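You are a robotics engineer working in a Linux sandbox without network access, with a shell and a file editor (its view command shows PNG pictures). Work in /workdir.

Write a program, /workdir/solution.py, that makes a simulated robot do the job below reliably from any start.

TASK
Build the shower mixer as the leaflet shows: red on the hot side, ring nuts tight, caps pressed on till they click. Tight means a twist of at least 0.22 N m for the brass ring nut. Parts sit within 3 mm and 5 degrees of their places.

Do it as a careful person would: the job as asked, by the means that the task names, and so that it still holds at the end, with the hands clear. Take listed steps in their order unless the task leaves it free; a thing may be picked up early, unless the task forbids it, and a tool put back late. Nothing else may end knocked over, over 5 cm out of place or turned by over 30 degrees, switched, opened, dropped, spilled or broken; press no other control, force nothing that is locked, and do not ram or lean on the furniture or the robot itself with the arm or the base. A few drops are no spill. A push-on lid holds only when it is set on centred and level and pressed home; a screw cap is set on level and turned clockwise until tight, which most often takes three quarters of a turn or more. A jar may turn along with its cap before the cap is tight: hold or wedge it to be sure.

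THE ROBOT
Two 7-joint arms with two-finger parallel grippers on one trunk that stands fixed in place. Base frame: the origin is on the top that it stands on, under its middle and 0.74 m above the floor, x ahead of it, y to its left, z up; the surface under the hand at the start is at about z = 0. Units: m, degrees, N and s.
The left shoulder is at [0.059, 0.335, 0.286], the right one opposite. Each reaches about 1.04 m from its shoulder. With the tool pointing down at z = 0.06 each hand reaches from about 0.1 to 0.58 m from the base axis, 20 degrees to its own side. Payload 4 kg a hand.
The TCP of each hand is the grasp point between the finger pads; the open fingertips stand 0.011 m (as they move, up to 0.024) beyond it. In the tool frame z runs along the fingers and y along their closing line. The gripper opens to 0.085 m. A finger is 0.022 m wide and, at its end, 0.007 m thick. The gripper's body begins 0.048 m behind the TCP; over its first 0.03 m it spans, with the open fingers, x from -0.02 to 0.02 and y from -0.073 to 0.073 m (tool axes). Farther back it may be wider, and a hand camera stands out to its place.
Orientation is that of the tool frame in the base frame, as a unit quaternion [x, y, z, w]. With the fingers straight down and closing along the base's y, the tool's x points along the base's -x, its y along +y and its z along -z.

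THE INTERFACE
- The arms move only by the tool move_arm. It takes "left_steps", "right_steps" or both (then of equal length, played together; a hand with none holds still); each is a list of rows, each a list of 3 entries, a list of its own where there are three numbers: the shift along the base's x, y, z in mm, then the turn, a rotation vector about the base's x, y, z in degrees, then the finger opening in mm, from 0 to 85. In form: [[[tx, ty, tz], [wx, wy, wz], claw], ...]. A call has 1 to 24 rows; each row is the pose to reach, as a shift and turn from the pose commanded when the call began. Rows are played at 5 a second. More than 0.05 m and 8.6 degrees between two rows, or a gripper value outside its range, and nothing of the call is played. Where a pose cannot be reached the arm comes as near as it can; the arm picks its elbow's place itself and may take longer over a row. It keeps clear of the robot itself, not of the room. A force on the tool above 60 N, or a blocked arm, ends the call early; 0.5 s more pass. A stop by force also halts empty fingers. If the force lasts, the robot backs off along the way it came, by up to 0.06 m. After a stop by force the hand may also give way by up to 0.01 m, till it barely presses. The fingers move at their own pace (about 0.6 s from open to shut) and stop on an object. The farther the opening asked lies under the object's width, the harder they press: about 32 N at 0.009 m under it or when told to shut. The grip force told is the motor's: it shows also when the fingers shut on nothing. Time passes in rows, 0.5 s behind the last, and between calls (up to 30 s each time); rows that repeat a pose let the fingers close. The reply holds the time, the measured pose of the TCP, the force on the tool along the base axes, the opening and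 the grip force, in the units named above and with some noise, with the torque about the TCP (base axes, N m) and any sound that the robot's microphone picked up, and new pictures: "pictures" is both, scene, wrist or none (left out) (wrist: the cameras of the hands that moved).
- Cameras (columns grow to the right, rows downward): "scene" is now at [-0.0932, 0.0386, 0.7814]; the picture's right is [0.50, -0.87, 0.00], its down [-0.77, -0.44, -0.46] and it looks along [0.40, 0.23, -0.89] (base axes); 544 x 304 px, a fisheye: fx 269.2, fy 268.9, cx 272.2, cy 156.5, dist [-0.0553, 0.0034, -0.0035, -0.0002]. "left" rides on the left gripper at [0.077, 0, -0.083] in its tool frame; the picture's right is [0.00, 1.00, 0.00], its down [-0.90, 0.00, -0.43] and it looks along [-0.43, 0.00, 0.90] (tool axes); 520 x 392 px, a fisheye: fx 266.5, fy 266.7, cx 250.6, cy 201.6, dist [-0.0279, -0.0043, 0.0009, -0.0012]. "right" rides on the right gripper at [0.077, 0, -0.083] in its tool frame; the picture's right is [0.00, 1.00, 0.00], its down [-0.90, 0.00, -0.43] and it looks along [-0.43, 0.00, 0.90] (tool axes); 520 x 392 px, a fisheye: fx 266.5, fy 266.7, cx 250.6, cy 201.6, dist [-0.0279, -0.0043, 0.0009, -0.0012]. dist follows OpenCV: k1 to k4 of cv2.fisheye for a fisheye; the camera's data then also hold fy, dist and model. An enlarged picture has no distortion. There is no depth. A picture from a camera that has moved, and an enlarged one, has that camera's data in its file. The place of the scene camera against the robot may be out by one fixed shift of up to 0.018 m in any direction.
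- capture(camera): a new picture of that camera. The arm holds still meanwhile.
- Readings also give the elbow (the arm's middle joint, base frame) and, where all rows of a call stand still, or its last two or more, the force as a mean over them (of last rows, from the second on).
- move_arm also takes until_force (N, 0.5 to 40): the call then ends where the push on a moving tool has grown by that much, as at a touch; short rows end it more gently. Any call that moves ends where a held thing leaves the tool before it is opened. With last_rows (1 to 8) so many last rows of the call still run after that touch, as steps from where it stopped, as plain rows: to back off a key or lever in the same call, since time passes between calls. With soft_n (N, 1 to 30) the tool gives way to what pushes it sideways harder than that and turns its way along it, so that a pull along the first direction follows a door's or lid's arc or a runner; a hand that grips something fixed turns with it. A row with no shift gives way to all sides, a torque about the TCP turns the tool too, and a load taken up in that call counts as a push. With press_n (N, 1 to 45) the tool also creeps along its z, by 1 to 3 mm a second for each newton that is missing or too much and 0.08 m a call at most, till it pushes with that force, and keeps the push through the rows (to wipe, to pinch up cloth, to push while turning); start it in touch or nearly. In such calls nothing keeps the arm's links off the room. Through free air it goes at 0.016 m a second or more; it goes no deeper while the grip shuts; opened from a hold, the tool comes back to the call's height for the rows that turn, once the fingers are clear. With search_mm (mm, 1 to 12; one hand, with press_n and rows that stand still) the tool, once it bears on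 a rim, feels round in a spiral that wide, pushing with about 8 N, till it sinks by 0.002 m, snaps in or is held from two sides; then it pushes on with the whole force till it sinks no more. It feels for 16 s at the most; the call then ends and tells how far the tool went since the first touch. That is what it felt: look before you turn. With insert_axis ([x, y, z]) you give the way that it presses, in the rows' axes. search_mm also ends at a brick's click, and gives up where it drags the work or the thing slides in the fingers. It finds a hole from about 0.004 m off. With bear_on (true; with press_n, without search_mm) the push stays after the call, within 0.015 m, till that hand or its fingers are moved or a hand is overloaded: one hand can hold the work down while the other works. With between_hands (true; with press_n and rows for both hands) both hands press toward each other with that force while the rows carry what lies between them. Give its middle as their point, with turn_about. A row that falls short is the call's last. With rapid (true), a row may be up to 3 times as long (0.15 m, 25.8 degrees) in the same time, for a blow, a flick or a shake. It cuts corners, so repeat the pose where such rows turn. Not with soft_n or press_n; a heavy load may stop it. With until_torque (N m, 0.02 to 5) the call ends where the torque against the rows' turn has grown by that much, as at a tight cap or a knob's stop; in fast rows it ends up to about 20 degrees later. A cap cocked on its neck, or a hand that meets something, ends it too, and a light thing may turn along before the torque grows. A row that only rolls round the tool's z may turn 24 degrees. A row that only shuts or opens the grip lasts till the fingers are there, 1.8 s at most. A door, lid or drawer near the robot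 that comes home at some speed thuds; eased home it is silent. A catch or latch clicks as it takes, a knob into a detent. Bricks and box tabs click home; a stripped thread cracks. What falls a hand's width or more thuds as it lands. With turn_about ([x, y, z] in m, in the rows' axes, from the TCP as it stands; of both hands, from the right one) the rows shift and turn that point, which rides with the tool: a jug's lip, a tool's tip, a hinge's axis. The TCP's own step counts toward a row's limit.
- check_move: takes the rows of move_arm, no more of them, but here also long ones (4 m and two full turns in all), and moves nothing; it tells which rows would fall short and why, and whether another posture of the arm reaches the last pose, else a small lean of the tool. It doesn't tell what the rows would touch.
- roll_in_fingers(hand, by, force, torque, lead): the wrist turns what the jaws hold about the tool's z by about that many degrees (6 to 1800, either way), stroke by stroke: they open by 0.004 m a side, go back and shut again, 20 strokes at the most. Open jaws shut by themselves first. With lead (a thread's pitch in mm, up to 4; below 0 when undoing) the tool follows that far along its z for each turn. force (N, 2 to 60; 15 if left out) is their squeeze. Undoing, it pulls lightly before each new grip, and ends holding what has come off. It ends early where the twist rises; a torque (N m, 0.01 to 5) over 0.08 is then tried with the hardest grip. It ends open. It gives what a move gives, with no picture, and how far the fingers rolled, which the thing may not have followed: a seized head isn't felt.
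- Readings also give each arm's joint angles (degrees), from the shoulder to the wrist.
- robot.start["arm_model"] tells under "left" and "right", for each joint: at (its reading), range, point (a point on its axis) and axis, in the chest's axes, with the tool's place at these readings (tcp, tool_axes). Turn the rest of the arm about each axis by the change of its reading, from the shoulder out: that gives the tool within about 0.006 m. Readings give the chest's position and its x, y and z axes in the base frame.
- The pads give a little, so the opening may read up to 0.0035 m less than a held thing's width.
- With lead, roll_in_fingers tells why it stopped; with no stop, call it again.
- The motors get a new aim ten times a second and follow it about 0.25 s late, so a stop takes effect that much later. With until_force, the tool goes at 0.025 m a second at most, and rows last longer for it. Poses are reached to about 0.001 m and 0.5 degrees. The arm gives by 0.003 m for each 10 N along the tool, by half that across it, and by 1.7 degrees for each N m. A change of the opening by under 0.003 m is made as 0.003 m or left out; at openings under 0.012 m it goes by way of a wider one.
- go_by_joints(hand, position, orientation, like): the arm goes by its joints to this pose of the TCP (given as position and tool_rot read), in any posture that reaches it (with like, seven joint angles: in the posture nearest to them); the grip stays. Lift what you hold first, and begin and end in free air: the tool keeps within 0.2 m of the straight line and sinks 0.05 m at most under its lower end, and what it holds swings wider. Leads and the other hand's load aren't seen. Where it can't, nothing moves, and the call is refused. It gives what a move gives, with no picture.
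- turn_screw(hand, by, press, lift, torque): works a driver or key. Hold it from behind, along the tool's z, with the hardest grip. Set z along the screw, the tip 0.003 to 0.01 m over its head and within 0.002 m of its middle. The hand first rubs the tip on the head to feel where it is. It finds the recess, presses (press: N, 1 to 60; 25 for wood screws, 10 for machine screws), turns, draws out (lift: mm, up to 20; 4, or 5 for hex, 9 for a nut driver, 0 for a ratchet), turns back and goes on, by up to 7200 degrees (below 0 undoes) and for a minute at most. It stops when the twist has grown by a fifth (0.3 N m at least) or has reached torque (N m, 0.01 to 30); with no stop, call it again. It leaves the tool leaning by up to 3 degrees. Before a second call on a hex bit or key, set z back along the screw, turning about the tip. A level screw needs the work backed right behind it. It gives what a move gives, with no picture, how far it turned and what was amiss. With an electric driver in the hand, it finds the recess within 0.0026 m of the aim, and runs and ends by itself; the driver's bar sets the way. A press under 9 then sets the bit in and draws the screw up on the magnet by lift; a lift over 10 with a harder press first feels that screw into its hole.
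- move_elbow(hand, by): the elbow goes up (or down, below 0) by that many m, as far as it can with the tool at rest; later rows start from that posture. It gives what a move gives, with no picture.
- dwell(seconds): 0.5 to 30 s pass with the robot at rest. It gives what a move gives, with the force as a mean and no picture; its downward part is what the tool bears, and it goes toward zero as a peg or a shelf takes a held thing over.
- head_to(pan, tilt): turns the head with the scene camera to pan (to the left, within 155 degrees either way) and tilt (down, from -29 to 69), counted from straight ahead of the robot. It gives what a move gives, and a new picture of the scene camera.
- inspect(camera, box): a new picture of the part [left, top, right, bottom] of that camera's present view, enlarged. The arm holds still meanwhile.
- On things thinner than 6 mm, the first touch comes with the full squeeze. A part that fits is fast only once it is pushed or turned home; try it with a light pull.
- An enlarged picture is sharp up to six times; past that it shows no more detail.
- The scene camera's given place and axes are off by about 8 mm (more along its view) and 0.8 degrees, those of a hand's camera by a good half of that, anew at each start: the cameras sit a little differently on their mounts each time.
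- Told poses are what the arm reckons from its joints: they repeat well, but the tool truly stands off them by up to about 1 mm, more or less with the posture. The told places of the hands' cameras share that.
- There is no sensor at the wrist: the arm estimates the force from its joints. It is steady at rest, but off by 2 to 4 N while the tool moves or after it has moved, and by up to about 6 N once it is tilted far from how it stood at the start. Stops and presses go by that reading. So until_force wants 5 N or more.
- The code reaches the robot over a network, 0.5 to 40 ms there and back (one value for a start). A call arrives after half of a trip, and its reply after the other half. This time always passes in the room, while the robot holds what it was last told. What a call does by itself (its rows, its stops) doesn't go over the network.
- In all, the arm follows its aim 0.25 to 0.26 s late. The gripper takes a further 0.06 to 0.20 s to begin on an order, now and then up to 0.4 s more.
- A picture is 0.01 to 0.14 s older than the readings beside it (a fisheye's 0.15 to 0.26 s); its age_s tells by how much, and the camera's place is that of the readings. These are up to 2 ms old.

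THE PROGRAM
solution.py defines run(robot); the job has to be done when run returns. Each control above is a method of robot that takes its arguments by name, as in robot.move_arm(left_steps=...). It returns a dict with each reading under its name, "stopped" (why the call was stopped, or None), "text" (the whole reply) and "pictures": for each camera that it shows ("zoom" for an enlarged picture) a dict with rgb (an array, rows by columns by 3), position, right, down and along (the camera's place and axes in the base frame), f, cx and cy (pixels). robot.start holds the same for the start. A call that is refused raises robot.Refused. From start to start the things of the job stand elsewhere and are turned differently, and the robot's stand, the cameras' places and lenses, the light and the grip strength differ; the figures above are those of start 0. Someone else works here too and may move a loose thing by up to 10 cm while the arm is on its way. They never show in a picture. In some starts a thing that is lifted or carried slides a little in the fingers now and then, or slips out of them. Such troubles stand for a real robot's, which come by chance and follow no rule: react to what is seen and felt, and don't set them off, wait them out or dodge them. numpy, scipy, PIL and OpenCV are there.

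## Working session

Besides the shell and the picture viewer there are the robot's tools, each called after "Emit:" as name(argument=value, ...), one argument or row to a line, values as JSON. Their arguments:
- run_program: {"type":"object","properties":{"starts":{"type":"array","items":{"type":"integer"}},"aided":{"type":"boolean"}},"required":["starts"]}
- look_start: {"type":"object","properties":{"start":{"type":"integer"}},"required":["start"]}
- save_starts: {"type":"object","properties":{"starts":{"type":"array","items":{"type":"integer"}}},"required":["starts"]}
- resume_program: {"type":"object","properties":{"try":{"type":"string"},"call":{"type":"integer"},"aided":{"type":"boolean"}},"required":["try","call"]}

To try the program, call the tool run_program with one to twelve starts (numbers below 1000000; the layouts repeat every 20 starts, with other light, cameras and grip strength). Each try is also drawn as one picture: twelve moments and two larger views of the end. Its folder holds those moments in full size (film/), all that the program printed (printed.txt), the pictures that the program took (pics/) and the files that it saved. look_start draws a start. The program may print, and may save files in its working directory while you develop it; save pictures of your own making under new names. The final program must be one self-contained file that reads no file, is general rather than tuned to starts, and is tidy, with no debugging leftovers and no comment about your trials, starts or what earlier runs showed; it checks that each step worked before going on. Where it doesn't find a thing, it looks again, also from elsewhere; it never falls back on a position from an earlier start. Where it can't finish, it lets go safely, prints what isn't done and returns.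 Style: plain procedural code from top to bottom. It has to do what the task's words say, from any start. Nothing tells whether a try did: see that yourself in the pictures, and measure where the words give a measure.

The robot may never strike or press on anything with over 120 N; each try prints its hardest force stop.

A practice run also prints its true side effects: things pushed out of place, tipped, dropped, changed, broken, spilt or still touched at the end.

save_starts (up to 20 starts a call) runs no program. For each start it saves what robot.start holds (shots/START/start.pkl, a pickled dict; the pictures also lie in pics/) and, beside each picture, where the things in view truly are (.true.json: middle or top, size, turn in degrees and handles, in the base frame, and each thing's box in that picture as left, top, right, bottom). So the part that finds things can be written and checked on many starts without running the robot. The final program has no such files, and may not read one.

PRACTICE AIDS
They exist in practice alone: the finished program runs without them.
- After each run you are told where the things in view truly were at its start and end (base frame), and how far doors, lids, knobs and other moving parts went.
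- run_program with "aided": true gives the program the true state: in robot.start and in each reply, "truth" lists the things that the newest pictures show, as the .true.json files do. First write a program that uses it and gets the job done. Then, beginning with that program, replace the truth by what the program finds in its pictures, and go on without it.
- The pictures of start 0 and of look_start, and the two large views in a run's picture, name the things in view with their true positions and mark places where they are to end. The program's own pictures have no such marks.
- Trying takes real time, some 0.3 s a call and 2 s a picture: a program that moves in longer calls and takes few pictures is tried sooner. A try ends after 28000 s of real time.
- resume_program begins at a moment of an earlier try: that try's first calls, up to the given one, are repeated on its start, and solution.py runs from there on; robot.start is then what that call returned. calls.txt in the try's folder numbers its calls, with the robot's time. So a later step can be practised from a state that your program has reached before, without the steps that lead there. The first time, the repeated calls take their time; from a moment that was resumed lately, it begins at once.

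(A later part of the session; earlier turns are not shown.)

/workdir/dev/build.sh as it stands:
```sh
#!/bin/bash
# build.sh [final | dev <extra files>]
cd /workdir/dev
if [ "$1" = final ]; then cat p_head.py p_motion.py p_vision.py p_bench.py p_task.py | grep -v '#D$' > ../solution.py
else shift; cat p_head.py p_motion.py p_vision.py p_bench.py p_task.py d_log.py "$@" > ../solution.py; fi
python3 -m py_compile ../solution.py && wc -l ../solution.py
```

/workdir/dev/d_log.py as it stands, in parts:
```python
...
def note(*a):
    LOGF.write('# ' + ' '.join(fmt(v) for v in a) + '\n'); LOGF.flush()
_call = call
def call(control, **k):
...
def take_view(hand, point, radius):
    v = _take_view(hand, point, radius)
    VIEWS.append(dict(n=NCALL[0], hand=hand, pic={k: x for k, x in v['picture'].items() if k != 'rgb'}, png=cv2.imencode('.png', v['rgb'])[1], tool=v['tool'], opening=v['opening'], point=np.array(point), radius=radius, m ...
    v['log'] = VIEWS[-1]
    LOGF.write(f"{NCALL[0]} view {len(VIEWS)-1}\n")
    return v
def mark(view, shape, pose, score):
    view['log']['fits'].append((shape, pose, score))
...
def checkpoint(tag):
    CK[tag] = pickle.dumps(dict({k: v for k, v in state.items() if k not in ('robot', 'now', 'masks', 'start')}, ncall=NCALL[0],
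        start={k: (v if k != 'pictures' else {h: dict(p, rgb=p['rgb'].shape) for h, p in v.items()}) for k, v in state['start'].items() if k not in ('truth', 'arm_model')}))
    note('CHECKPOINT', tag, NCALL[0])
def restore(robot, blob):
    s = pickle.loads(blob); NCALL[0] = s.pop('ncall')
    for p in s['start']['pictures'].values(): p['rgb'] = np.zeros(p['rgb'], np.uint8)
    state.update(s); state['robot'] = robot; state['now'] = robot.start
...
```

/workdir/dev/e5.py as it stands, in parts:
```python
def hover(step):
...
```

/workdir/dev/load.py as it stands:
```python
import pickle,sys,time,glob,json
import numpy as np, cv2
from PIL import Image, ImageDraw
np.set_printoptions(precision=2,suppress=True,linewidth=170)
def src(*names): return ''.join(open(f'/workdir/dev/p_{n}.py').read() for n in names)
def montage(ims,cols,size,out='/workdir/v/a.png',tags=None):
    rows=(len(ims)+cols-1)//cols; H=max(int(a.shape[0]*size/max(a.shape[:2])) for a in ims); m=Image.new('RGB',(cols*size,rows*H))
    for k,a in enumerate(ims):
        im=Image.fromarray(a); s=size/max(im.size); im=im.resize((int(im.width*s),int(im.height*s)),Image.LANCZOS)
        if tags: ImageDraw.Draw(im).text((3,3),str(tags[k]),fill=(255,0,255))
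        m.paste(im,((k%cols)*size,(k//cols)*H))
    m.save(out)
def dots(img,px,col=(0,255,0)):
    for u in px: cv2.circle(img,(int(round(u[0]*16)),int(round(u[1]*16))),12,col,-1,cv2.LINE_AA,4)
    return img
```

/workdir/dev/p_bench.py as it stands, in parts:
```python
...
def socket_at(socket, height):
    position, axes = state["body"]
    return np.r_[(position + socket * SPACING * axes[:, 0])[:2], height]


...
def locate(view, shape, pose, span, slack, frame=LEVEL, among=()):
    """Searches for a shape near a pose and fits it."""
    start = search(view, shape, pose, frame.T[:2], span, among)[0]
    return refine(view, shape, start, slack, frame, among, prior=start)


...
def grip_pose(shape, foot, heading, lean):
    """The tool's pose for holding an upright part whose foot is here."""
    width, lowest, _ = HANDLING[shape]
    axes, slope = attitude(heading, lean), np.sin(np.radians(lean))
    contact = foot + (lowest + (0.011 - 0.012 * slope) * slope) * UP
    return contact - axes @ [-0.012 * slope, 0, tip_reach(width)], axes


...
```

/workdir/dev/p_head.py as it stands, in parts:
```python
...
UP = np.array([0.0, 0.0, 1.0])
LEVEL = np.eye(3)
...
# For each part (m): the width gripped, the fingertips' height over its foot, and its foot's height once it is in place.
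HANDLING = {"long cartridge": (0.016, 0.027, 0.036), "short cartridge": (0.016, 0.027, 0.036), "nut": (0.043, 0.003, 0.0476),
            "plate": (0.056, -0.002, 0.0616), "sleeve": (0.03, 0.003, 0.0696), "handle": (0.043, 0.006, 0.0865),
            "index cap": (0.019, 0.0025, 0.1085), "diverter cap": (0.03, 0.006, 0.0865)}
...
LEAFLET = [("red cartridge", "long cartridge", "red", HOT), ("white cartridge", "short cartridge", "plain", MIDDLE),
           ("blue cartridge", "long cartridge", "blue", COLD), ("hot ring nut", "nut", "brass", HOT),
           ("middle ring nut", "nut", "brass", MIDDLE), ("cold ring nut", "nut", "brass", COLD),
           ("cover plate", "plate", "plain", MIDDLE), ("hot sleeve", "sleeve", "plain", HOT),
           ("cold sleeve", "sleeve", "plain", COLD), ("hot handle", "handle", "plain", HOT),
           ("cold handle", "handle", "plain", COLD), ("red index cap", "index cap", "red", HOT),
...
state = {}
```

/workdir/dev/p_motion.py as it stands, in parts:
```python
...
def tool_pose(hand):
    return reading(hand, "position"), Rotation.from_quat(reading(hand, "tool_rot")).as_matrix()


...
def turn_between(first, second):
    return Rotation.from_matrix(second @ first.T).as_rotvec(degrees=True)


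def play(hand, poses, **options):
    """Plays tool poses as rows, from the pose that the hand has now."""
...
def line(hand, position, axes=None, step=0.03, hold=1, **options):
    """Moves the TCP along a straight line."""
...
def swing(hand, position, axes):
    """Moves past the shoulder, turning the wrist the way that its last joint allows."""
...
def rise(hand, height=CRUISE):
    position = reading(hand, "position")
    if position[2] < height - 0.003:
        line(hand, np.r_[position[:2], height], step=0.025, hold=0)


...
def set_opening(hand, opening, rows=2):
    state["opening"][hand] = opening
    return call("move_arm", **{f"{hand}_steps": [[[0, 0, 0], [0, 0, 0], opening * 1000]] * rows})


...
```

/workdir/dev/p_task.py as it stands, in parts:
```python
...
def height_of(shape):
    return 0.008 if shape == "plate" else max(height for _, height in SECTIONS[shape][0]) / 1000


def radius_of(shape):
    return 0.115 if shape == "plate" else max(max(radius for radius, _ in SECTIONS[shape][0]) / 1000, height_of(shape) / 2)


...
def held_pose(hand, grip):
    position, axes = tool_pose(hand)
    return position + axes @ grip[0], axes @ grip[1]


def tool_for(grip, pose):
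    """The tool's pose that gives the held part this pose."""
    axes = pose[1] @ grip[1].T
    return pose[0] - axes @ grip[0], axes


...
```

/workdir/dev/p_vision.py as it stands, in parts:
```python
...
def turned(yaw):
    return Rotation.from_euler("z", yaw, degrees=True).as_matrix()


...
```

Emit:
run_program(
  starts=[17],
)

```text
start 17: the program ran to its end; ended at 179 s after 100 calls; force stops 0; side effects: none; picture: runs/009_start17/film.png
truly, at the start (base frame, m): red mixer cartridge middle [0.35, 0.38, 0.044], turned -90.0 degrees; white mixer cartridge middle [0.403, 0.355, 0.033], turned 169.0 degrees; blue mixer cartridge middle [0.35, 0.44, 0.044], turned -90.0 degrees; chrome cover plate middle [0.35, -0.17, 0.015], turned -90.0 degrees; chrome sleeve middle [0.278, -0.1, 0.011], turned -90.0 degrees; black fluted handle middle [0.21, -0.095, 0.015], turned -90.0 degrees; chrome sleeve middle [0.278, -0.17, 0.011], turned -90.0 degrees; black fluted handle middle [0.21, -0.175, 0.015], turned -90.0 degrees; brass ring nut middle [0.278, 0.447, 0.011], turned -90.0 degrees; brass ring nut middle [0.278, 0.38, 0.011], turned -90.0 degrees; brass ring nut middle [0.278, 0.312, 0.011], turned -90.0 degrees; red index cap middle [0.212, 0.345, 0.011], turned -90.0 degrees; blue index cap middle [0.212, 0.415, 0.011], turned -90.0 degrees; chrome diverter cap middle [0.24, -0.25, 0.016], turned -90.0 degrees; shower mixer leaflet middle [0.541, 0.092, 0.133], turned -90.0 degrees; shower mixer body middle [0.31, 0.12, 0.029], turned -90.0 degrees
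truly, at the end (base frame, m): red mixer cartridge middle [0.311, 0.195, 0.086], turned -67.0 degrees; white mixer cartridge middle [0.31, 0.119, 0.08], turned -33.0 degrees; blue mixer cartridge middle [0.311, 0.044, 0.086], turned -142.0 degrees; chrome cover plate middle [0.35, -0.17, 0.015], turned -90.0 degrees; chrome sleeve middle [0.278, -0.1, 0.011], turned -90.0 degrees; black fluted handle middle [0.21, -0.095, 0.015], turned -90.0 degrees; chrome sleeve middle [0.278, -0.17, 0.011], turned -90.0 degrees; black fluted handle middle [0.21, -0.175, 0.015], turned -90.0 degrees; brass ring nut middle [0.278, 0.447, 0.011], turned -90.0 degrees; brass ring nut middle [0.278, 0.38, 0.011], turned -90.0 degrees; brass ring nut middle [0.278, 0.312, 0.011], turned -90.0 degrees; red index cap middle [0.212, 0.345, 0.011], turned -90.0 degrees; blue index cap middle [0.212, 0.415, 0.011], turned -90.0 degrees; chrome diverter cap middle [0.24, -0.25, 0.016], turned -90.0 degrees; shower mixer body middle [0.31, 0.12, 0.029], turned -90.0 degrees; shower mixer leaflet middle [0.541, 0.092, 0.133], turned -90.0 degrees
```

```bash
cd /workdir && grep -E "^#" runs/009_start17/log.txt | cut -c1-330 | head -24; sed -n '/CHECKPOINT survey/,/CHECKPOINT s0/p' runs/009_start17/log.txt | cut -c1-300; grep -E "foot|check|held|target|cpu" runs/009_start17/log.txt | tail -13
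```

```text
# body [0.3145 0.1159 0.05722] 90.38 0.799 (red, blue)
# cal right [-8.192 0.5488 5.569] 89.76 0.7414
# cal right [-10.36 6.134 3.791] 89.87 0.7838
# cal right [-4.806 10.3 4.154] 89.96 0.7353
# cal right [1.484 7.099 4.683] 89.88 0.7668
# cal right [0.2162 1.444 5.372] 89.87 0.7916
# mount right [2.782 1.442 5.998] [-0.3868 0.2297 -0.5156] [310.1 119.6] 90.43 2.9
# cal left [3.889 2.88 1.404] 90.23 0.8161
# cal left [5.43 -1.867 0.3166] 90.47 0.8111
# cal left [1.847 -5.012 0.09201] 90.41 0.7736
# cal left [-4.176 -2.696 0.243] 90.41 0.7968
# cal left [-3.623 3.228 1.1] 90.46 0.7818
# mount left [-3.086 3.152 1.999] [0.02691 -0.1638 0.01513] [310.6 119.7] 90.32 2.049
# tray small tray [0.2813 0.3774 0.011] 90.15 (0.576, 0.4464)
# scan ((plain, holder, (351.6, 319.5, 2.7), 1.37), (brass, nut, (279.7, 311.9, 2.9), 1.32), (brass, nut, (279.4, 379.4, 2.8), 1.28), (brass, nut, (278.9, 447.1, 2.8), 1.27), (plain, short cartridge, (404.5, 355.2, 2.8), 1.14), (red, long cartridge, (351.4, 379.9, 2.9), 1.04), (red, index cap, (213.5, 344.2, 3), 1.04), (blue, lo
# scan ((brass, nut, (277.7, 312.1, 3.1), 1.17), (plain, diverter cap, (351.3, 312.1, 2.9), 1.09), (brass, nut, (279.4, 379.4, 2.8), 1.28), (brass, nut, (278.9, 447.1, 2.8), 1.27), (plain, short cartridge, (404.5, 355.2, 2.8), 1.14), (red, long cartridge, (351.4, 379.9, 2.9), 1.04), (red, index cap, (213.5, 344.2, 3), 1.04), (bl
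# tray large tray [0.2807 -0.1729 0.011] 90.14 (0.4554, 0.7048)
# scan ((plain, plate, (350.6, -171.1, 11.6), 1.31), (plain, sleeve, (278.3, -171.4, 2.8), 1.23), (plain, sleeve, (278.1, -101.3, 2.9), 1.21), (plain, handle, (209.6, -96.5, 3), 1.19), (plain, diverter cap, (241, -251.9, 2.8), 1.03), (plain, handle, (210, -176.9, 3.2), 0.96), (brass, nut, (277.7, 312.1, 3.1), 1.17), (plain, dive
# CHECKPOINT survey 42
# plan long cartridge [0.3514 0.3799 0.002928] ((10.57, left, 0, 307.5, 330.3), (11.41, left, 5, 307.5, 337.8))
# sight long cartridge [350.6 379.8 3.932] [-0.7582 -0.1914 -0.06837] 0.7581 red
# sight long cartridge [350.7 379.8 4.284] [0.04335 0.08943 0.2837] 0.7709 red
# held long cartridge [0.5215 -0.03108 0.4298] [0.004819 0.5078 0] 0.6734
# target [0.4582 -0.04201 0.03815] 0.7251
# CHECKPOINT survey 42
# plan long cartridge [0.3514 0.3799 0.002928] ((10.57, left, 0, 307.5, 330.3), (11.41, left, 5, 307.5, 337.8))
43 move l t97.1 p[351.2 380.6 190.6] hd-52.5 ln0.2 rl-0.6 F[0.6 -1.1 0.6] T[0.08 -0.12 -0.09] w26.4 g0.0 j[-57 14 -55 121 14 52 46]  
44 view 14
# sight long cartridge [350.6 379.8 3.932] [-0.7582 -0.1914 -0.06837] 0.7581 red
45 move l t98.4 p[351.0 378.7 121.0] hd-52.7 ln0.1 rl0.1 F[1.1 1.2 -0.5] T[-0.26 0.18 0.01] w26.4 g0.0 j[-46 23 -46 128 27 38 34]  
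46 view 15
# sight long cartridge [350.7 379.8 4.284] [0.04335 0.08943 0.2837] 0.7709 red
47 move l t99.4 p[350.2 380.4 114.7] hd-52.7 ln0.1 rl0.1 F[1.5 -1.0 1.6] T[0.14 0.27 0.11] w26.4 g0.1 j[-45 24 -45 129 28 37 33]  
48 move l t102.7 p[351.1 379.3 55.6] hd-52.2 ln-0.4 rl0.2 F[2.5 0.3 0.6] T[-0.09 0.41 0.13] w26.4 g0.0 j[-33 31 -32 133 40 26 20] {'until_force': 7} 
49 move l t104.0 p[351.2 379.4 55.7] hd-52.2 ln-0.4 rl0.2 F[2.7 0.6 0.8] T[-0.08 0.4 0.12] w16.0 g39.9 j[-33 31 -32 133 40 26 20]  
50 move l t105.7 p[350.9 379.6 190.7] hd-52.2 ln-0.4 rl0.2 F[1.0 0.7 -1.9] T[-0.12 0.09 -0.27] w16.0 g39.5 j[-56 14 -54 121 15 52 45]  
51 move l t107.7 p[310.3 194.5 189.2] hd-30.0 ln0.1 rl0.1 F[1.1 1.2 -0.3] T[-0.15 0.26 -0.16] w16.0 g40.1 j[-15 11 -49 123 11 50 -11]  
52 move l t109.0 p[310.3 194.9 121.6] hd-29.5 ln-0.1 rl-0.0 F[1.7 -1.1 0.4] T[0.18 0.32 -0.16] w16.0 g40.1 j[-5 20 -41 130 23 37 -23]  
53 view 16
# held long cartridge [0.5215 -0.03108 0.4298] [0.004819 0.5078 0] 0.6734
# target [0.4582 -0.04201 0.03815] 0.7251
54 move l t110.1 p[311.2 194.8 112.8] hd-29.4 ln-0.3 rl-0.1 F[0.2 -0.9 -0.4] T[0.08 -0.01 -0.17] w16.0 g39.6 j[-4 22 -40 130 24 35 -25]  
55 move l t111.4 p[311.2 194.3 104.8] hd-29.4 ln-0.3 rl0.1 F[1.4 -0.4 -1.3] T[0.0 0.14 0.0] w16.0 g39.7 j[-2 23 -38 131 26 34 -26] {'until_force': 8} >> stopped in row 4 (left hand): the force on the tool changed by as much as was asked; the commanded pose now lies on the row's line as far along as 
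# foot [311.2 194.4 52.95]
56 move l t113.9 p[311.5 194.2 97.1] hd-29.4 ln-0.4 rl0.1 F[-0.8 1.8 17.1] T[-0.03 0.42 -0.02] w16.0 g39.6 j[-1 24 -37 131 27 32 -28] {'press_n': 20 'insert_axis': [0 0 -1]} 
# foot [311.4 194.4 45.25]
57 dwel r t114.9 p[319.1 -604.5 345.5] hd-20.0 ln-0.3 rl-0.5 F[1.1 1.5 1.2] T[-0.24 0.13 -0.05] w85.2 g0.1 j[79 -44 73 91 43 101 -22] {'seconds': 0.5} 
# foot [311.4 194.4 45.25]
58 move l t116.5 p[311.5 194.2 97.0] hd-29.4 ln-0.4 rl0.0 F[1.7 -0.3 1.4] T[-0.12 0.29 0.0] w27.5 g0.0 j[-1 24 -37 132 27 32 -28]  
59 move l t117.5 p[310.9 194.7 145.1] hd-29.4 ln-0.3 rl0.1 F[1.1 -0.3 -0.8] T[0.08 0.29 -0.37] w27.5 g0.1 j[-8 17 -44 128 18 42 -19]  
60 view 17
# check [-1.751 1.077 4.351] 0.382
# CHECKPOINT s0 60
# held short cartridge [0.41 -0.2448 0.1762] [0.06355 0.06648 0] 0.7156
# target [-0.4598 0.2223 0.07004] 0.7481
# foot [310.9 119.4 53.32]
# foot [311 119.4 47.12]
# foot [311 119.4 47.12]
# check [-1.797 2.127 2.78] 0.3441
# held long cartridge [-0.3412 -0.4075 0.3757] [-0.03036 0.663 0] 0.7024
# target [-0.6616 -0.2702 0.06612] 0.736
# foot [311.1 44.25 52.49]
# foot [311.4 43.99 45.5]
# foot [311.3 44.03 45.5]
# check [0.4614 -1.02 0.5019] 0.3067
# cpu 10.01
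```

```bash
cd /workdir && grep "^55 " runs/009_start17/log.txt | cut -c230-700
cat > dev/ck.py <<'E'
import sys,pickle,base64,zlib
c=pickle.load(open(f'/workdir/runs/{sys.argv[1]}/log.pkl','rb'))['ck'][sys.argv[2]]
open('/workdir/dev/blob.py','w').write(f"import base64,zlib\nBLOB=zlib.decompress(base64.b64decode({base64.b64encode(zlib.compress(c))!r}))\n")
print('call',pickle.loads(c)['ncall'])
E
python3 dev/ck.py 009_start17 survey
cat > dev/e6.py <<'E'
def experiment(robot):
    restore(robot, BLOB); h='left'; state['opening'][h]=0.004; state['parked']={'right'}
    for f,n in ((20,10),(20,10),(25,10),(30,10),(40,10)):
        play(h, [tool_pose(h)] * n, press_n=f, insert_axis=[0, 0, -1])
    set_opening(h,0.028); rise(h,0.15)
    take_view(h, socket_at(1,0.07), 0.05)
E
dev/build.sh dev blob.py e6.py; sed -n 52,58p runs/009_start17/calls.txt
```

```text
s asked; the commanded pose now lies on the row's line as far along as the tool got
call 42
855 ../solution.py
52 109.0 s move_arm
53 109.0 s inspect
54 110.1 s move_arm
55 111.4 s move_arm
56 113.9 s move_arm
57 114.9 s dwell
58 116.5 s move_arm
```

Emit:
resume_program(
  try="009_start17",
  call=55,
)

```text
start 17: the program ran to its end; ended at 126 s after 8 calls; force stops 1, the hardest at 60 N; side effects: none; picture: runs/010_start17/film.png
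truly, at the start (base frame, m): red mixer cartridge middle [0.35, 0.38, 0.044], turned -90.0 degrees; white mixer cartridge middle [0.403, 0.355, 0.033], turned 169.0 degrees; blue mixer cartridge middle [0.35, 0.44, 0.044], turned -90.0 degrees; chrome cover plate middle [0.35, -0.17, 0.015], turned -90.0 degrees; chrome sleeve middle [0.278, -0.1, 0.011], turned -90.0 degrees; black fluted handle middle [0.21, -0.095, 0.015], turned -90.0 degrees; chrome sleeve middle [0.278, -0.17, 0.011], turned -90.0 degrees; black fluted handle middle [0.21, -0.175, 0.015], turned -90.0 degrees; brass ring nut middle [0.278, 0.447, 0.011], turned -90.0 degrees; brass ring nut middle [0.278, 0.38, 0.011], turned -90.0 degrees; brass ring nut middle [0.278, 0.312, 0.011], turned -90.0 degrees; red index cap middle [0.212, 0.345, 0.011], turned -90.0 degrees; blue index cap middle [0.212, 0.415, 0.011], turned -90.0 degrees; chrome diverter cap middle [0.24, -0.25, 0.016], turned -90.0 degrees; shower mixer leaflet middle [0.541, 0.092, 0.133], turned -90.0 degrees; shower mixer body middle [0.31, 0.12, 0.029], turned -90.0 degrees
truly, at the end (base frame, m): red mixer cartridge middle [0.31, 0.195, 0.076], turned -67.0 degrees; white mixer cartridge middle [0.403, 0.355, 0.033], turned 169.0 degrees; blue mixer cartridge middle [0.35, 0.44, 0.044], turned -90.0 degrees; chrome cover plate middle [0.35, -0.17, 0.015], turned -90.0 degrees; chrome sleeve middle [0.278, -0.1, 0.011], turned -90.0 degrees; black fluted handle middle [0.21, -0.095, 0.015], turned -90.0 degrees; chrome sleeve middle [0.278, -0.17, 0.011], turned -90.0 degrees; black fluted handle middle [0.21, -0.175, 0.015], turned -90.0 degrees; brass ring nut middle [0.278, 0.447, 0.011], turned -90.0 degrees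; brass ring nut middle [0.278, 0.38, 0.011], turned -90.0 degrees; brass ring nut middle [0.278, 0.312, 0.011], turned -90.0 degrees; red index cap middle [0.212, 0.345, 0.011], turned -90.0 degrees; blue index cap middle [0.212, 0.415, 0.011], turned -90.0 degrees; chrome diverter cap middle [0.24, -0.25, 0.016], turned -90.0 degrees; shower mixer body middle [0.31, 0.12, 0.029], turned -90.0 degrees; cartridge tray middle [0.28, 0.38, 0.006], turned -90.0 degrees
```

```bash
cd /workdir && cut -c1-420 runs/010_start17/log.txt
```

```text
43 move l t113.9 p[311.2 194.2 97.5] hd-29.5 ln-0.4 rl0.1 F[-0.8 1.8 17.1] T[-0.03 0.42 -0.02] w16.0 g39.7 j[-1 24 -37 131 27 32 -28] {'press_n': 20 'insert_axis': [0 0 -1]} 
44 move l t116.4 p[311.4 194.2 92.4] hd-29.5 ln-0.4 rl0.1 F[-2.5 1.5 16.9] T[-0.07 0.23 0.02] w16.0 g39.7 j[0 25 -36 132 28 31 -29] {'press_n': 20 'insert_axis': [0 0 -1]} 
45 move l t118.9 p[311.4 194.2 87.5] hd-29.5 ln-0.3 rl0.2 F[-4.2 2.7 25.3] T[-0.02 0.05 -0.13] w16.0 g39.6 j[1 25 -35 132 29 30 -30] {'press_n': 25 'insert_axis': [0 0 -1]} 
46 move l t121.4 p[311.4 194.2 87.5] hd-29.5 ln-0.3 rl0.2 F[-4.9 3.2 31.1] T[0.01 0.06 -0.19] w16.0 g40.1 j[1 25 -35 132 29 30 -30] {'press_n': 30 'insert_axis': [0 0 -1]} 
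47 move l t123.3 p[311.9 193.6 82.5] hd-29.5 ln-0.1 rl-0.0 F[1.0 -0.1 2.5] T[0.06 0.29 -0.02] w16.0 g40.0 j[2 26 -34 133 30 29 -30] {'press_n': 40 'insert_axis': [0 0 -1]} >> stops so far: 1 the hardest at 60 N | stopped in row 8 (left hand): the force on the tool passed its limit at 60 N (the readings are from after the stop); the commanded pose is now the measured one
48 move l t124.4 p[311.8 193.6 82.4] hd-29.5 ln-0.1 rl-0.0 F[1.4 -0.3 0.4] T[0.07 0.29 -0.07] w27.5 g0.1 j[2 26 -34 133 30 29 -30]  >> stops so far: 1 the hardest at 60 N
49 move l t125.5 p[311.1 193.9 150.5] hd-29.5 ln-0.0 rl0.1 F[1.7 0.0 -0.6] T[-0.07 0.32 -0.35] w27.5 g0.1 j[-8 16 -44 127 17 42 -18]  >> stops so far: 1 the hardest at 60 N
50 view 0
# cpu 0.08522
```

```bash
cd /workdir && sed -i 's/(0.016, 0.027, 0.036)/(0.016, 0.024, 0.036)/g' dev/p_head.py && python3 - <<'E'
e=open('dev/e5.py').read()
e=e[:e.index('def experiment')]
open('dev/x5.py','w').write(e+'''
def check(hand, shape, seat, H=0.15):
    rise(hand, H)
    view = take_view(hand, seat + height_of(shape)/2 * UP, radius_of(shape)+0.015)
    found, sc = locate(view, shape, (seat, state['body'][1]), 0.003, (0.002, 0.002, 0.003, 1, 1, 0), among=[('body', state['body']), *state['built']])
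    mark(view, shape, found, sc); note('check', (found[0] - seat) * 1000, sc)
    state['built'].append((shape, (seat, state['body'][1])))
''')
open('dev/e7.py','w').write('''
def experiment(robot):
    restore(robot, BLOB)
    for step in range(3):
        shape = LEAFLET[step][1]
        hand, grip, seat, axes, top = hover(step)
        line(hand, *tool_for(grip, (np.r_[seat[:2], top + 0.003], axes)))
        line(hand, *tool_for(grip, (seat - 0.003 * UP, axes)), step=0.004, until_force=8)
        for f in (22,24,28,34,40):
            play(hand, [tool_pose(hand)] * 12, press_n=f, insert_axis=[0, 0, -1])
            note('foot', held_pose(hand, grip)[0] * 1000)
            if held_pose(hand, grip)[0][2] < seat[2] + 0.0007: break
        set_opening(hand, HANDLING[shape][0] + 0.012)
        check(hand, shape, seat)
        checkpoint(f's{step}')
    for step in (3,):
        shape = LEAFLET[step][1]
        hand, grip, seat, axes, top = hover(step)
        line(hand, *tool_for(grip, (np.r_[seat[:2], top + 0.003], axes)))
        line(hand, *tool_for(grip, (seat - 0.003 * UP, axes)), step=0.005, until_force=6)
        note('foot', held_pose(hand, grip)[0] * 1000)
        set_opening(hand, 0.053)
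        view = take_view(hand, seat + 0.01 * UP, 0.04)
        found, sc = locate(view, shape, (seat + 0.004*UP, LEVEL), 0.003, (0.002, 0.002, 0.003, 2, 2, 0), among=[('body', state['body']), *state['built']])
        mark(view, shape, found, sc); note('check', (found[0] - seat) * 1000, turn_between(LEVEL, found[1]), sc)
        checkpoint('nut on')
''')
E
dev/build.sh dev blob.py x5.py e7.py
```

```text
902 ../solution.py
```

Emit:
resume_program(
  try="009_start17",
  call=42,
)

```text
start 17: the program ran to its end; ended at 218 s after 76 calls; force stops 0; side effects: none; picture: runs/011_start17/film.png
truly, at the start (base frame, m): red mixer cartridge middle [0.35, 0.38, 0.044], turned -90.0 degrees; white mixer cartridge middle [0.403, 0.355, 0.033], turned 169.0 degrees; blue mixer cartridge middle [0.35, 0.44, 0.044], turned -90.0 degrees; chrome cover plate middle [0.35, -0.17, 0.015], turned -90.0 degrees; chrome sleeve middle [0.278, -0.1, 0.011], turned -90.0 degrees; black fluted handle middle [0.21, -0.095, 0.015], turned -90.0 degrees; chrome sleeve middle [0.278, -0.17, 0.011], turned -90.0 degrees; black fluted handle middle [0.21, -0.175, 0.015], turned -90.0 degrees; brass ring nut middle [0.278, 0.447, 0.011], turned -90.0 degrees; brass ring nut middle [0.278, 0.38, 0.011], turned -90.0 degrees; brass ring nut middle [0.278, 0.312, 0.011], turned -90.0 degrees; red index cap middle [0.212, 0.345, 0.011], turned -90.0 degrees; blue index cap middle [0.212, 0.415, 0.011], turned -90.0 degrees; chrome diverter cap middle [0.24, -0.25, 0.016], turned -90.0 degrees; shower mixer leaflet middle [0.541, 0.092, 0.133], turned -90.0 degrees; shower mixer body middle [0.31, 0.12, 0.029], turned -90.0 degrees
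truly, at the end (base frame, m): red mixer cartridge middle [0.311, 0.195, 0.076], turned -59.0 degrees; white mixer cartridge middle [0.311, 0.119, 0.069], turned -33.0 degrees; blue mixer cartridge middle [0.311, 0.044, 0.076], turned -143.0 degrees; chrome cover plate middle [0.35, -0.17, 0.015], turned -90.0 degrees; chrome sleeve middle [0.278, -0.1, 0.011], turned -90.0 degrees; black fluted handle middle [0.21, -0.095, 0.015], turned -90.0 degrees; chrome sleeve middle [0.278, -0.17, 0.011], turned -90.0 degrees; black fluted handle middle [0.21, -0.175, 0.015], turned -90.0 degrees; brass ring nut middle [0.278, 0.447, 0.011], turned -90.0 degrees; brass ring nut middle [0.311, 0.195, 0.06], turned -75.0 degrees; brass ring nut middle [0.278, 0.312, 0.011], turned -90.0 degrees; red index cap middle [0.212, 0.345, 0.011], turned -90.0 degrees; blue index cap middle [0.212, 0.415, 0.011], turned -90.0 degrees; chrome diverter cap middle [0.24, -0.25, 0.016], turned -90.0 degrees; shower mixer body middle [0.31, 0.12, 0.029], turned -90.0 degrees; cartridge tray middle [0.28, 0.38, 0.006], turned -90.0 degrees
```

```bash
cd /workdir && grep -E "foot|check|held|target|cpu|plan" runs/011_start17/log.txt | cut -c1-150 | head -30; sed -n '/CHECKPOINT s2/,$p' runs/011_start17/log.txt | grep -v "^#" | cut -c1-200; python3 dev/lv.py 011_start17 2 3 12 13 14 15
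```

```text
# plan long cartridge [0.3514 0.3799 0.002928] ((22.05, left, 5, 307.5, 337.8), (22.08, left, 0, 307.5, 330.3))
# held long cartridge [0.3723 0.05475 0.4864] [-0.1879 0.3838 0] 0.7179
# target [0.4427 0.03215 0.01409] 0.729
# foot [311.3 194.5 41.35]
# foot [311.1 194.1 35.85]
# check [-0.08531 -0.8949 0.5548] 0.7727
# plan short cartridge [0.4045 0.3552 0.002789] ((23.6, left, 0, 150, 307.8), (23.88, left, 10, 5.81e-21, 292.8))
# held short cartridge [0.8209 -0.2625 0.5323] [0.007486 0.4185 0] 0.6863
# target [0.2432 0.1597 0.04539] 0.7739
# foot [310.8 119.3 41.66]
# foot [311.1 119.4 36.06]
# check [0.2473 0.07428 0.8491] 0.7507
# plan long cartridge [0.3516 0.4395 0.003144] ((21.71, left, 5, 7.5, 315.3), (21.81, left, 0, 1.034e-19, 307.8))
# held long cartridge [-0.5198 -0.009907 0.388] [-0.1282 0.3629 0] 0.7313
# target [-0.972 0.1575 0.04449] 0.7283
# foot [310.6 44.51 37.93]
# foot [310.8 44.38 35.93]
# check [0.6887 -0.4097 0.08354] 0.7781
# plan nut [0.2794 0.3794 0.002768] ((14.69, right, 20, 60, 435.3), (14.73, right, 25, 67.5, 435.3))
# held nut [-1.264 0.8324 0.3035] [0.06546 0.09873 0] 0.7519
# target [0.8543 -0.9981 0.1776] 0.7377
# foot [311.2 194 52.58]
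# check [-0.1762 0.1433 4.939] [0.1109 0.3586 0] 0.755
# cpu 2.977
101 move l t185.9 p[309.8 44.4 189.5] hd-44.8 ln4.6 rl-0.1 F[1.9 -1.0 -0.2] T[0.08 0.18 -0.35] w27.5 g0.1 j[11 22 -49 112 23 51 -27]  
102 move l t191.0 p[319.1 605.9 345.5] hd20.1 ln0.2 rl0.1 F[0.0 -0.2 -0.1] T[0.07 -0.13 -0.26] w27.5 g0.1 j[-59 10 -14 89 2 81 24]  
103 move r t197.5 p[293.6 69.2 238.8] hd58.0 ln13.4 rl-0.5 F[1.8 0.3 0.5] T[-0.16 0.29 0.14] w53.2 g0.0 j[83 17 30 104 -11 49 9]  
104 move r t200.8 p[277.0 376.1 190.1] hd60.1 ln19.8 rl-0.1 F[3.0 -1.1 0.8] T[0.04 0.37 0.34] w53.2 g0.1 j[85 53 27 51 -20 60 -5]  
105 view 12
106 move r t202.6 p[276.8 375.5 53.7] hd60.0 ln20.1 rl0.4 F[1.3 -0.5 0.9] T[0.04 0.2 0.05] w53.2 g0.0 j[85 60 24 61 -24 43 -1]  
107 view 13
108 move r t203.6 p[277.1 375.8 49.4] hd60.2 ln20.3 rl-0.4 F[0.8 -0.9 0.4] T[0.07 0.15 0.03] w53.2 g0.1 j[86 61 25 61 -23 42 -2]  
109 move r t205.1 p[276.7 376.2 31.4] hd59.5 ln19.9 rl-0.1 F[0.0 -0.3 0.5] T[-0.06 0.07 0.13] w53.2 g0.0 j[85 63 24 61 -24 41 -2] {'until_force': 7} 
110 move r t207.1 p[275.9 375.6 31.7] hd59.5 ln19.9 rl-0.1 F[-0.5 0.3 0.9] T[-0.12 -0.02 0.07] w42.8 g40.2 j[85 62 24 61 -24 41 -2]  
111 move r t209.0 p[275.8 375.4 190.1] hd59.5 ln19.9 rl-0.1 F[1.9 0.2 0.8] T[-0.2 0.08 0.08] w42.8 g39.9 j[86 53 28 52 -20 60 -5]  
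112 move r t210.9 p[308.6 190.6 189.6] hd75.5 ln20.0 rl0.2 F[1.0 -0.1 1.0] T[-0.21 -0.01 0.05] w42.8 g39.7 j[72 30 16 93 -22 40 30]  
113 move r t212.0 p[309.4 190.2 155.8] hd75.5 ln20.0 rl0.2 F[1.1 0.3 1.2] T[-0.25 0.18 0.16] w42.8 g40.4 j[71 33 14 96 -23 35 33]  
114 view 14
115 move r t213.0 p[309.1 190.5 147.0] hd75.3 ln20.0 rl-0.5 F[1.4 -1.0 0.1] T[0.08 0.14 0.18] w42.8 g40.1 j[73 34 16 97 -24 33 33]  
116 move r t216.7 p[309.5 191.3 80.6] hd75.2 ln19.6 rl-0.2 F[0.3 -0.9 2.7] T[-0.12 0.16 0.15] w42.8 g40.2 j[69 40 10 100 -28 24 37] {'until_force': 6} >> stopped in row 15 (right hand): the force on t
117 move r t217.8 p[309.5 191.3 80.5] hd75.2 ln19.6 rl-0.2 F[0.5 -0.8 2.2] T[-0.14 0.16 0.14] w53.2 g0.1 j[69 40 10 100 -28 24 37]  
118 view 15
```

View /workdir/v/a.png

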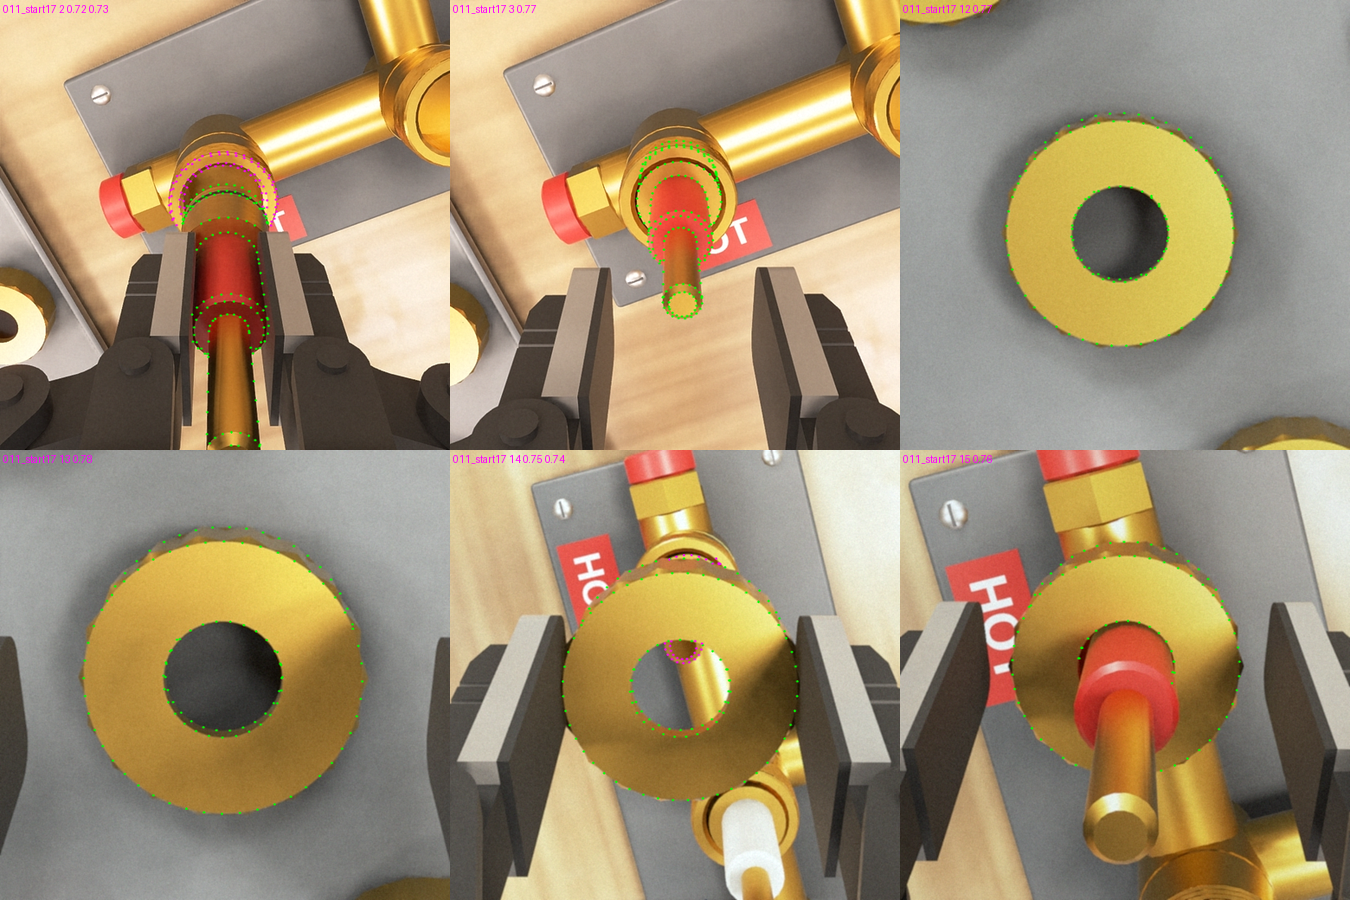

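```bash
cd /workdir && python3 dev/ck.py 011_start17 "nut on" && cat > dev/e8.py <<'E'
def experiment(robot):
    restore(robot, BLOB); h='right'
    seat = np.array([0.3110,0.1941,0.0526])
    rise(h, 0.15)
    p,a = grip_pose('nut', seat+0.003*UP, 65, 0)
    swing(h, np.r_[p[:2],0.15], a)
    line(h, p+0.02*UP, a); line(h, p, a, step=0.005, until_force=7)
    checkpoint('ready')
    for k in range(3):
        r = call('roll_in_fingers', hand=h, by=720, lead=1.5, torque=0.35, force=20)
        view = take_view(h, seat + 0.01 * UP, 0.04)
        found, sc = locate(view, 'nut', (np.r_[seat[:2],0.05], LEVEL), 0.003, (0.001, 0.001, 0.003, 2, 2, 0), among=[('body', state['body']), *state['built']])
        mark(view, 'nut', found, sc); note('check', (found[0]) * 1000, turn_between(LEVEL, found[1]), sc)
        if r['stopped'] or 'tight' in r['text']: break
    state['opening'][h]=0.06; set_opening(h,0.06)
    rise(h,0.2)
    p0,a0=tool_pose(h); c=np.zeros(3)
    for d in [(0,0,0),(0,0,-10),(0,0,-10),(0,0,0),(0,0,-10),(1,0,0),(0,1,0),(-1,0,0),(0,-1,0),(0.3,0,0),(0.3,0,0),(0.3,0,0),(0,0,-10),(0.5,0.5,-5),(-0.5,-0.5,-5),(0,0,10),(0,0,10)]:
        _call('move_arm', right_steps=[[list(d),[0,0,0],60]]*2); c+=d; p,a=tool_pose(h)
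        note(d,(p-p0)*1000-c,turn_between(a0,a).round(2))
E
dev/build.sh dev blob.py x5.py e8.py
```

```text
call 118
896 ../solution.py
```

Emit:
resume_program(
  try="011_start17",
  call=118,
)

```text
start 17: the program ran to its end; ended at 332 s after 27 calls; force stops 0; side effects: none; picture: runs/012_start17/film.png
truly, at the start (base frame, m): red mixer cartridge middle [0.35, 0.38, 0.044], turned -90.0 degrees; white mixer cartridge middle [0.403, 0.355, 0.033], turned 169.0 degrees; blue mixer cartridge middle [0.35, 0.44, 0.044], turned -90.0 degrees; chrome cover plate middle [0.35, -0.17, 0.015], turned -90.0 degrees; chrome sleeve middle [0.278, -0.1, 0.011], turned -90.0 degrees; black fluted handle middle [0.21, -0.095, 0.015], turned -90.0 degrees; chrome sleeve middle [0.278, -0.17, 0.011], turned -90.0 degrees; black fluted handle middle [0.21, -0.175, 0.015], turned -90.0 degrees; brass ring nut middle [0.278, 0.447, 0.011], turned -90.0 degrees; brass ring nut middle [0.278, 0.38, 0.011], turned -90.0 degrees; brass ring nut middle [0.278, 0.312, 0.011], turned -90.0 degrees; red index cap middle [0.212, 0.345, 0.011], turned -90.0 degrees; blue index cap middle [0.212, 0.415, 0.011], turned -90.0 degrees; chrome diverter cap middle [0.24, -0.25, 0.016], turned -90.0 degrees; shower mixer leaflet middle [0.541, 0.092, 0.133], turned -90.0 degrees; shower mixer body middle [0.31, 0.12, 0.029], turned -90.0 degrees
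truly, at the end (base frame, m): red mixer cartridge middle [0.311, 0.195, 0.076], turned -59.0 degrees; white mixer cartridge middle [0.311, 0.119, 0.069], turned -33.0 degrees; blue mixer cartridge middle [0.311, 0.045, 0.076], turned -143.0 degrees; chrome cover plate middle [0.35, -0.17, 0.015], turned -90.0 degrees; chrome sleeve middle [0.278, -0.1, 0.011], turned -90.0 degrees; black fluted handle middle [0.21, -0.095, 0.015], turned -90.0 degrees; chrome sleeve middle [0.278, -0.17, 0.011], turned -90.0 degrees; black fluted handle middle [0.21, -0.175, 0.015], turned -90.0 degrees; brass ring nut middle [0.278, 0.447, 0.011], turned -90.0 degrees; brass ring nut middle [0.311, 0.195, 0.055], turned -83.0 degrees; brass ring nut middle [0.278, 0.312, 0.011], turned -90.0 degrees; red index cap middle [0.212, 0.345, 0.011], turned -90.0 degrees; blue index cap middle [0.212, 0.415, 0.011], turned -90.0 degrees; chrome diverter cap middle [0.24, -0.25, 0.016], turned -90.0 degrees; shower mixer body middle [0.31, 0.12, 0.029], turned -90.0 degrees; cartridge tray middle [0.28, 0.38, 0.006], turned -90.0 degrees
```

```bash
cd /workdir && cut -c1-620 runs/012_start17/log.txt
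```

```text
119 move r t219.1 p[309.7 191.2 149.9] hd75.2 ln19.7 rl-0.2 F[1.8 -0.1 0.5] T[-0.24 0.15 0.19] w53.2 g0.0 j[72 33 15 96 -23 34 32]  
120 move r t220.6 p[311.4 194.1 150.1] hd64.7 ln-0.1 rl0.2 F[0.7 0.6 1.3] T[-0.18 0.06 0.04] w53.2 g0.0 j[76 45 23 70 -17 68 12]  
121 move r t221.7 p[311.0 193.8 101.0] hd65.3 ln0.1 rl0.1 F[1.1 0.4 0.5] T[-0.17 0.08 0.05] w53.2 g0.0 j[76 48 23 74 -19 61 14]  
122 move r t223.4 p[310.6 194.4 80.9] hd64.8 ln0.1 rl-0.1 F[1.2 -0.2 1.3] T[-0.08 0.0 0.05] w53.2 g0.0 j[76 50 22 75 -20 59 14] {'until_force': 7} 
# CHECKPOINT ready 122
123 roll r t273.4 p[310.1 194.5 78.2] hd-115.1 ln0.4 rl-0.1 F[0.4 0.2 0.9] T[-0.15 0.03 0.05] w63.2 g0.1 j[82 53 36 75 -32 63 -157] {'by': 720 'lead': 1.5 'torque': 0.35 'force': 20} >> fingers rolled: 720.0 | strokes: 5
124 view 0
# check [310.7 195.6 50.04] [-0.3607 0.2528 0] 0.7638
125 roll r t313.8 p[310.7 194.7 77.4] hd-67.7 ln-0.1 rl-0.3 F[1.5 0.7 -0.2] T[-0.1 0.12 0.1] w63.2 g0.0 j[76 50 22 75 -20 59 -118] {'by': 720 'lead': 1.5 'torque': 0.35 'force': 20} >> fingers rolled: 370.0 | strokes: 4 | stopped: the twist at the wrist rose to the torque asked for
126 view 1
# check [310.4 195.1 48.77] [-0.3636 -0.2384 0] 0.7522
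127 move r t314.8 p[310.7 194.7 77.3] hd-67.7 ln-0.1 rl-0.3 F[1.5 0.7 -0.2] T[-0.13 0.12 0.11] w60.0 g0.1 j[76 50 22 75 -20 59 -118]  
128 move r t316.3 p[310.4 194.6 200.6] hd-67.8 ln-0.1 rl-0.2 F[-0.6 0.2 -0.2] T[-0.02 -0.19 0.01] w60.0 g0.0 j[76 43 24 66 -17 75 -121]  
# (0, 0, 0) [0 -0.2 -0.8] [-0.09 0.06 0.1]
# (0, 0, -10) [0.1 -0.2 -0.9] [-0.09 0.06 0.1]
# (0, 0, -10) [0.3 0.1 -0.5] [-0.09 0.06 0.1]
# (0, 0, 0) [0.3 0.1 -0.4] [-0.09 0.06 0.1]
# (0, 0, -10) [0.1 -0.3 -1.2] [-0.09 0.06 0.1]
# (1, 0, 0) [0.9 -0.2 -0.7] [-0.09 0.06 0.1]
# (0, 1, 0) [0 -0.1 -0.8] [-0.09 0.06 0.1]
# (-1, 0, 0) [-0.2 -0.1 -0.8] [-0.09 0.06 0.1]
# (0, -1, 0) [0.4 0.2 -0.3] [-0.09 0.06 0.1]
# (0.3, 0, 0) [0 0.2 -0.5] [-0.09 0.06 0.1]
# (0.3, 0, 0) [-0.3 0.2 -0.5] [-0.09 0.06 0.1]
# (0.3, 0, 0) [0.8 0 -0.8] [-0.09 0.06 0.1]
# (0, 0, -10) [0 -0.5 -0.9] [-0.09 0.06 0.1]
# (0.5, 0.5, -5) [0.5 -0.3 -0.6] [-0.09 0.06 0.1]
# (-0.5, -0.5, -5) [0.5 0 -0.7] [-0.09 0.06 0.1]
# (0, 0, 10) [0.6 -0.5 -0.5] [0 0 0.1]
# (0, 0, 10) [0.4 -0.3 -0.7] [-0.09 0.06 0.1]
# cpu 0.3054
```

```bash
cd /workdir && cat > dev/e9.py <<'E'
def experiment(robot):
    restore(robot, BLOB); h='right'; state['opening'][h]=0.055
    p,a=tool_pose(h)
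    line(h,p,turned(60)@a)
    call('move_arm',right_steps=[[[0,0,0],[0,0,0],55]]*3)
    call('move_arm',right_steps=[[[0,0,0],[0,0,0],0]]*3)
    for k in range(22):
        call('move_arm',right_steps=[[[0,0,0],[0,0,-(0.25 if k<6 else 1 if k<14 else 4)],0]]*3)
    call('move_arm',right_steps=[[[0,0,0],[0,0,0],55]]*3)
    call('move_arm',right_steps=[[[0,0,0],[0,0,0],55]]*3)
E
dev/build.sh dev blob.py x5.py e9.py
```

```text
886 ../solution.py
```

Emit:
resume_program(
  try="012_start17",
  call=126,
)

```text
start 17: the program ran to its end; ended at 347 s after 27 calls; force stops 0; side effects: none; picture: runs/013_start17/film.png
truly, at the start (base frame, m): red mixer cartridge middle [0.35, 0.38, 0.044], turned -90.0 degrees; white mixer cartridge middle [0.403, 0.355, 0.033], turned 169.0 degrees; blue mixer cartridge middle [0.35, 0.44, 0.044], turned -90.0 degrees; chrome cover plate middle [0.35, -0.17, 0.015], turned -90.0 degrees; chrome sleeve middle [0.278, -0.1, 0.011], turned -90.0 degrees; black fluted handle middle [0.21, -0.095, 0.015], turned -90.0 degrees; chrome sleeve middle [0.278, -0.17, 0.011], turned -90.0 degrees; black fluted handle middle [0.21, -0.175, 0.015], turned -90.0 degrees; brass ring nut middle [0.278, 0.447, 0.011], turned -90.0 degrees; brass ring nut middle [0.278, 0.38, 0.011], turned -90.0 degrees; brass ring nut middle [0.278, 0.312, 0.011], turned -90.0 degrees; red index cap middle [0.212, 0.345, 0.011], turned -90.0 degrees; blue index cap middle [0.212, 0.415, 0.011], turned -90.0 degrees; chrome diverter cap middle [0.24, -0.25, 0.016], turned -90.0 degrees; shower mixer leaflet middle [0.541, 0.092, 0.133], turned -90.0 degrees; shower mixer body middle [0.31, 0.12, 0.029], turned -90.0 degrees
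truly, at the end (base frame, m): red mixer cartridge middle [0.311, 0.195, 0.076], turned -59.0 degrees; white mixer cartridge middle [0.311, 0.119, 0.069], turned -33.0 degrees; blue mixer cartridge middle [0.311, 0.045, 0.076], turned -143.0 degrees; chrome cover plate middle [0.35, -0.17, 0.015], turned -90.0 degrees; chrome sleeve middle [0.278, -0.1, 0.011], turned -90.0 degrees; black fluted handle middle [0.21, -0.095, 0.015], turned -90.0 degrees; chrome sleeve middle [0.278, -0.17, 0.011], turned -90.0 degrees; black fluted handle middle [0.21, -0.175, 0.015], turned -90.0 degrees; brass ring nut middle [0.278, 0.447, 0.011], turned -90.0 degrees; brass ring nut middle [0.311, 0.195, 0.055], turned -93.0 degrees; brass ring nut middle [0.278, 0.312, 0.011], turned -90.0 degrees; red index cap middle [0.212, 0.345, 0.011], turned -90.0 degrees; blue index cap middle [0.212, 0.415, 0.011], turned -90.0 degrees; chrome diverter cap middle [0.24, -0.25, 0.016], turned -90.0 degrees; shower mixer body middle [0.31, 0.12, 0.029], turned -90.0 degrees; cartridge tray middle [0.28, 0.38, 0.006], turned -90.0 degrees
```

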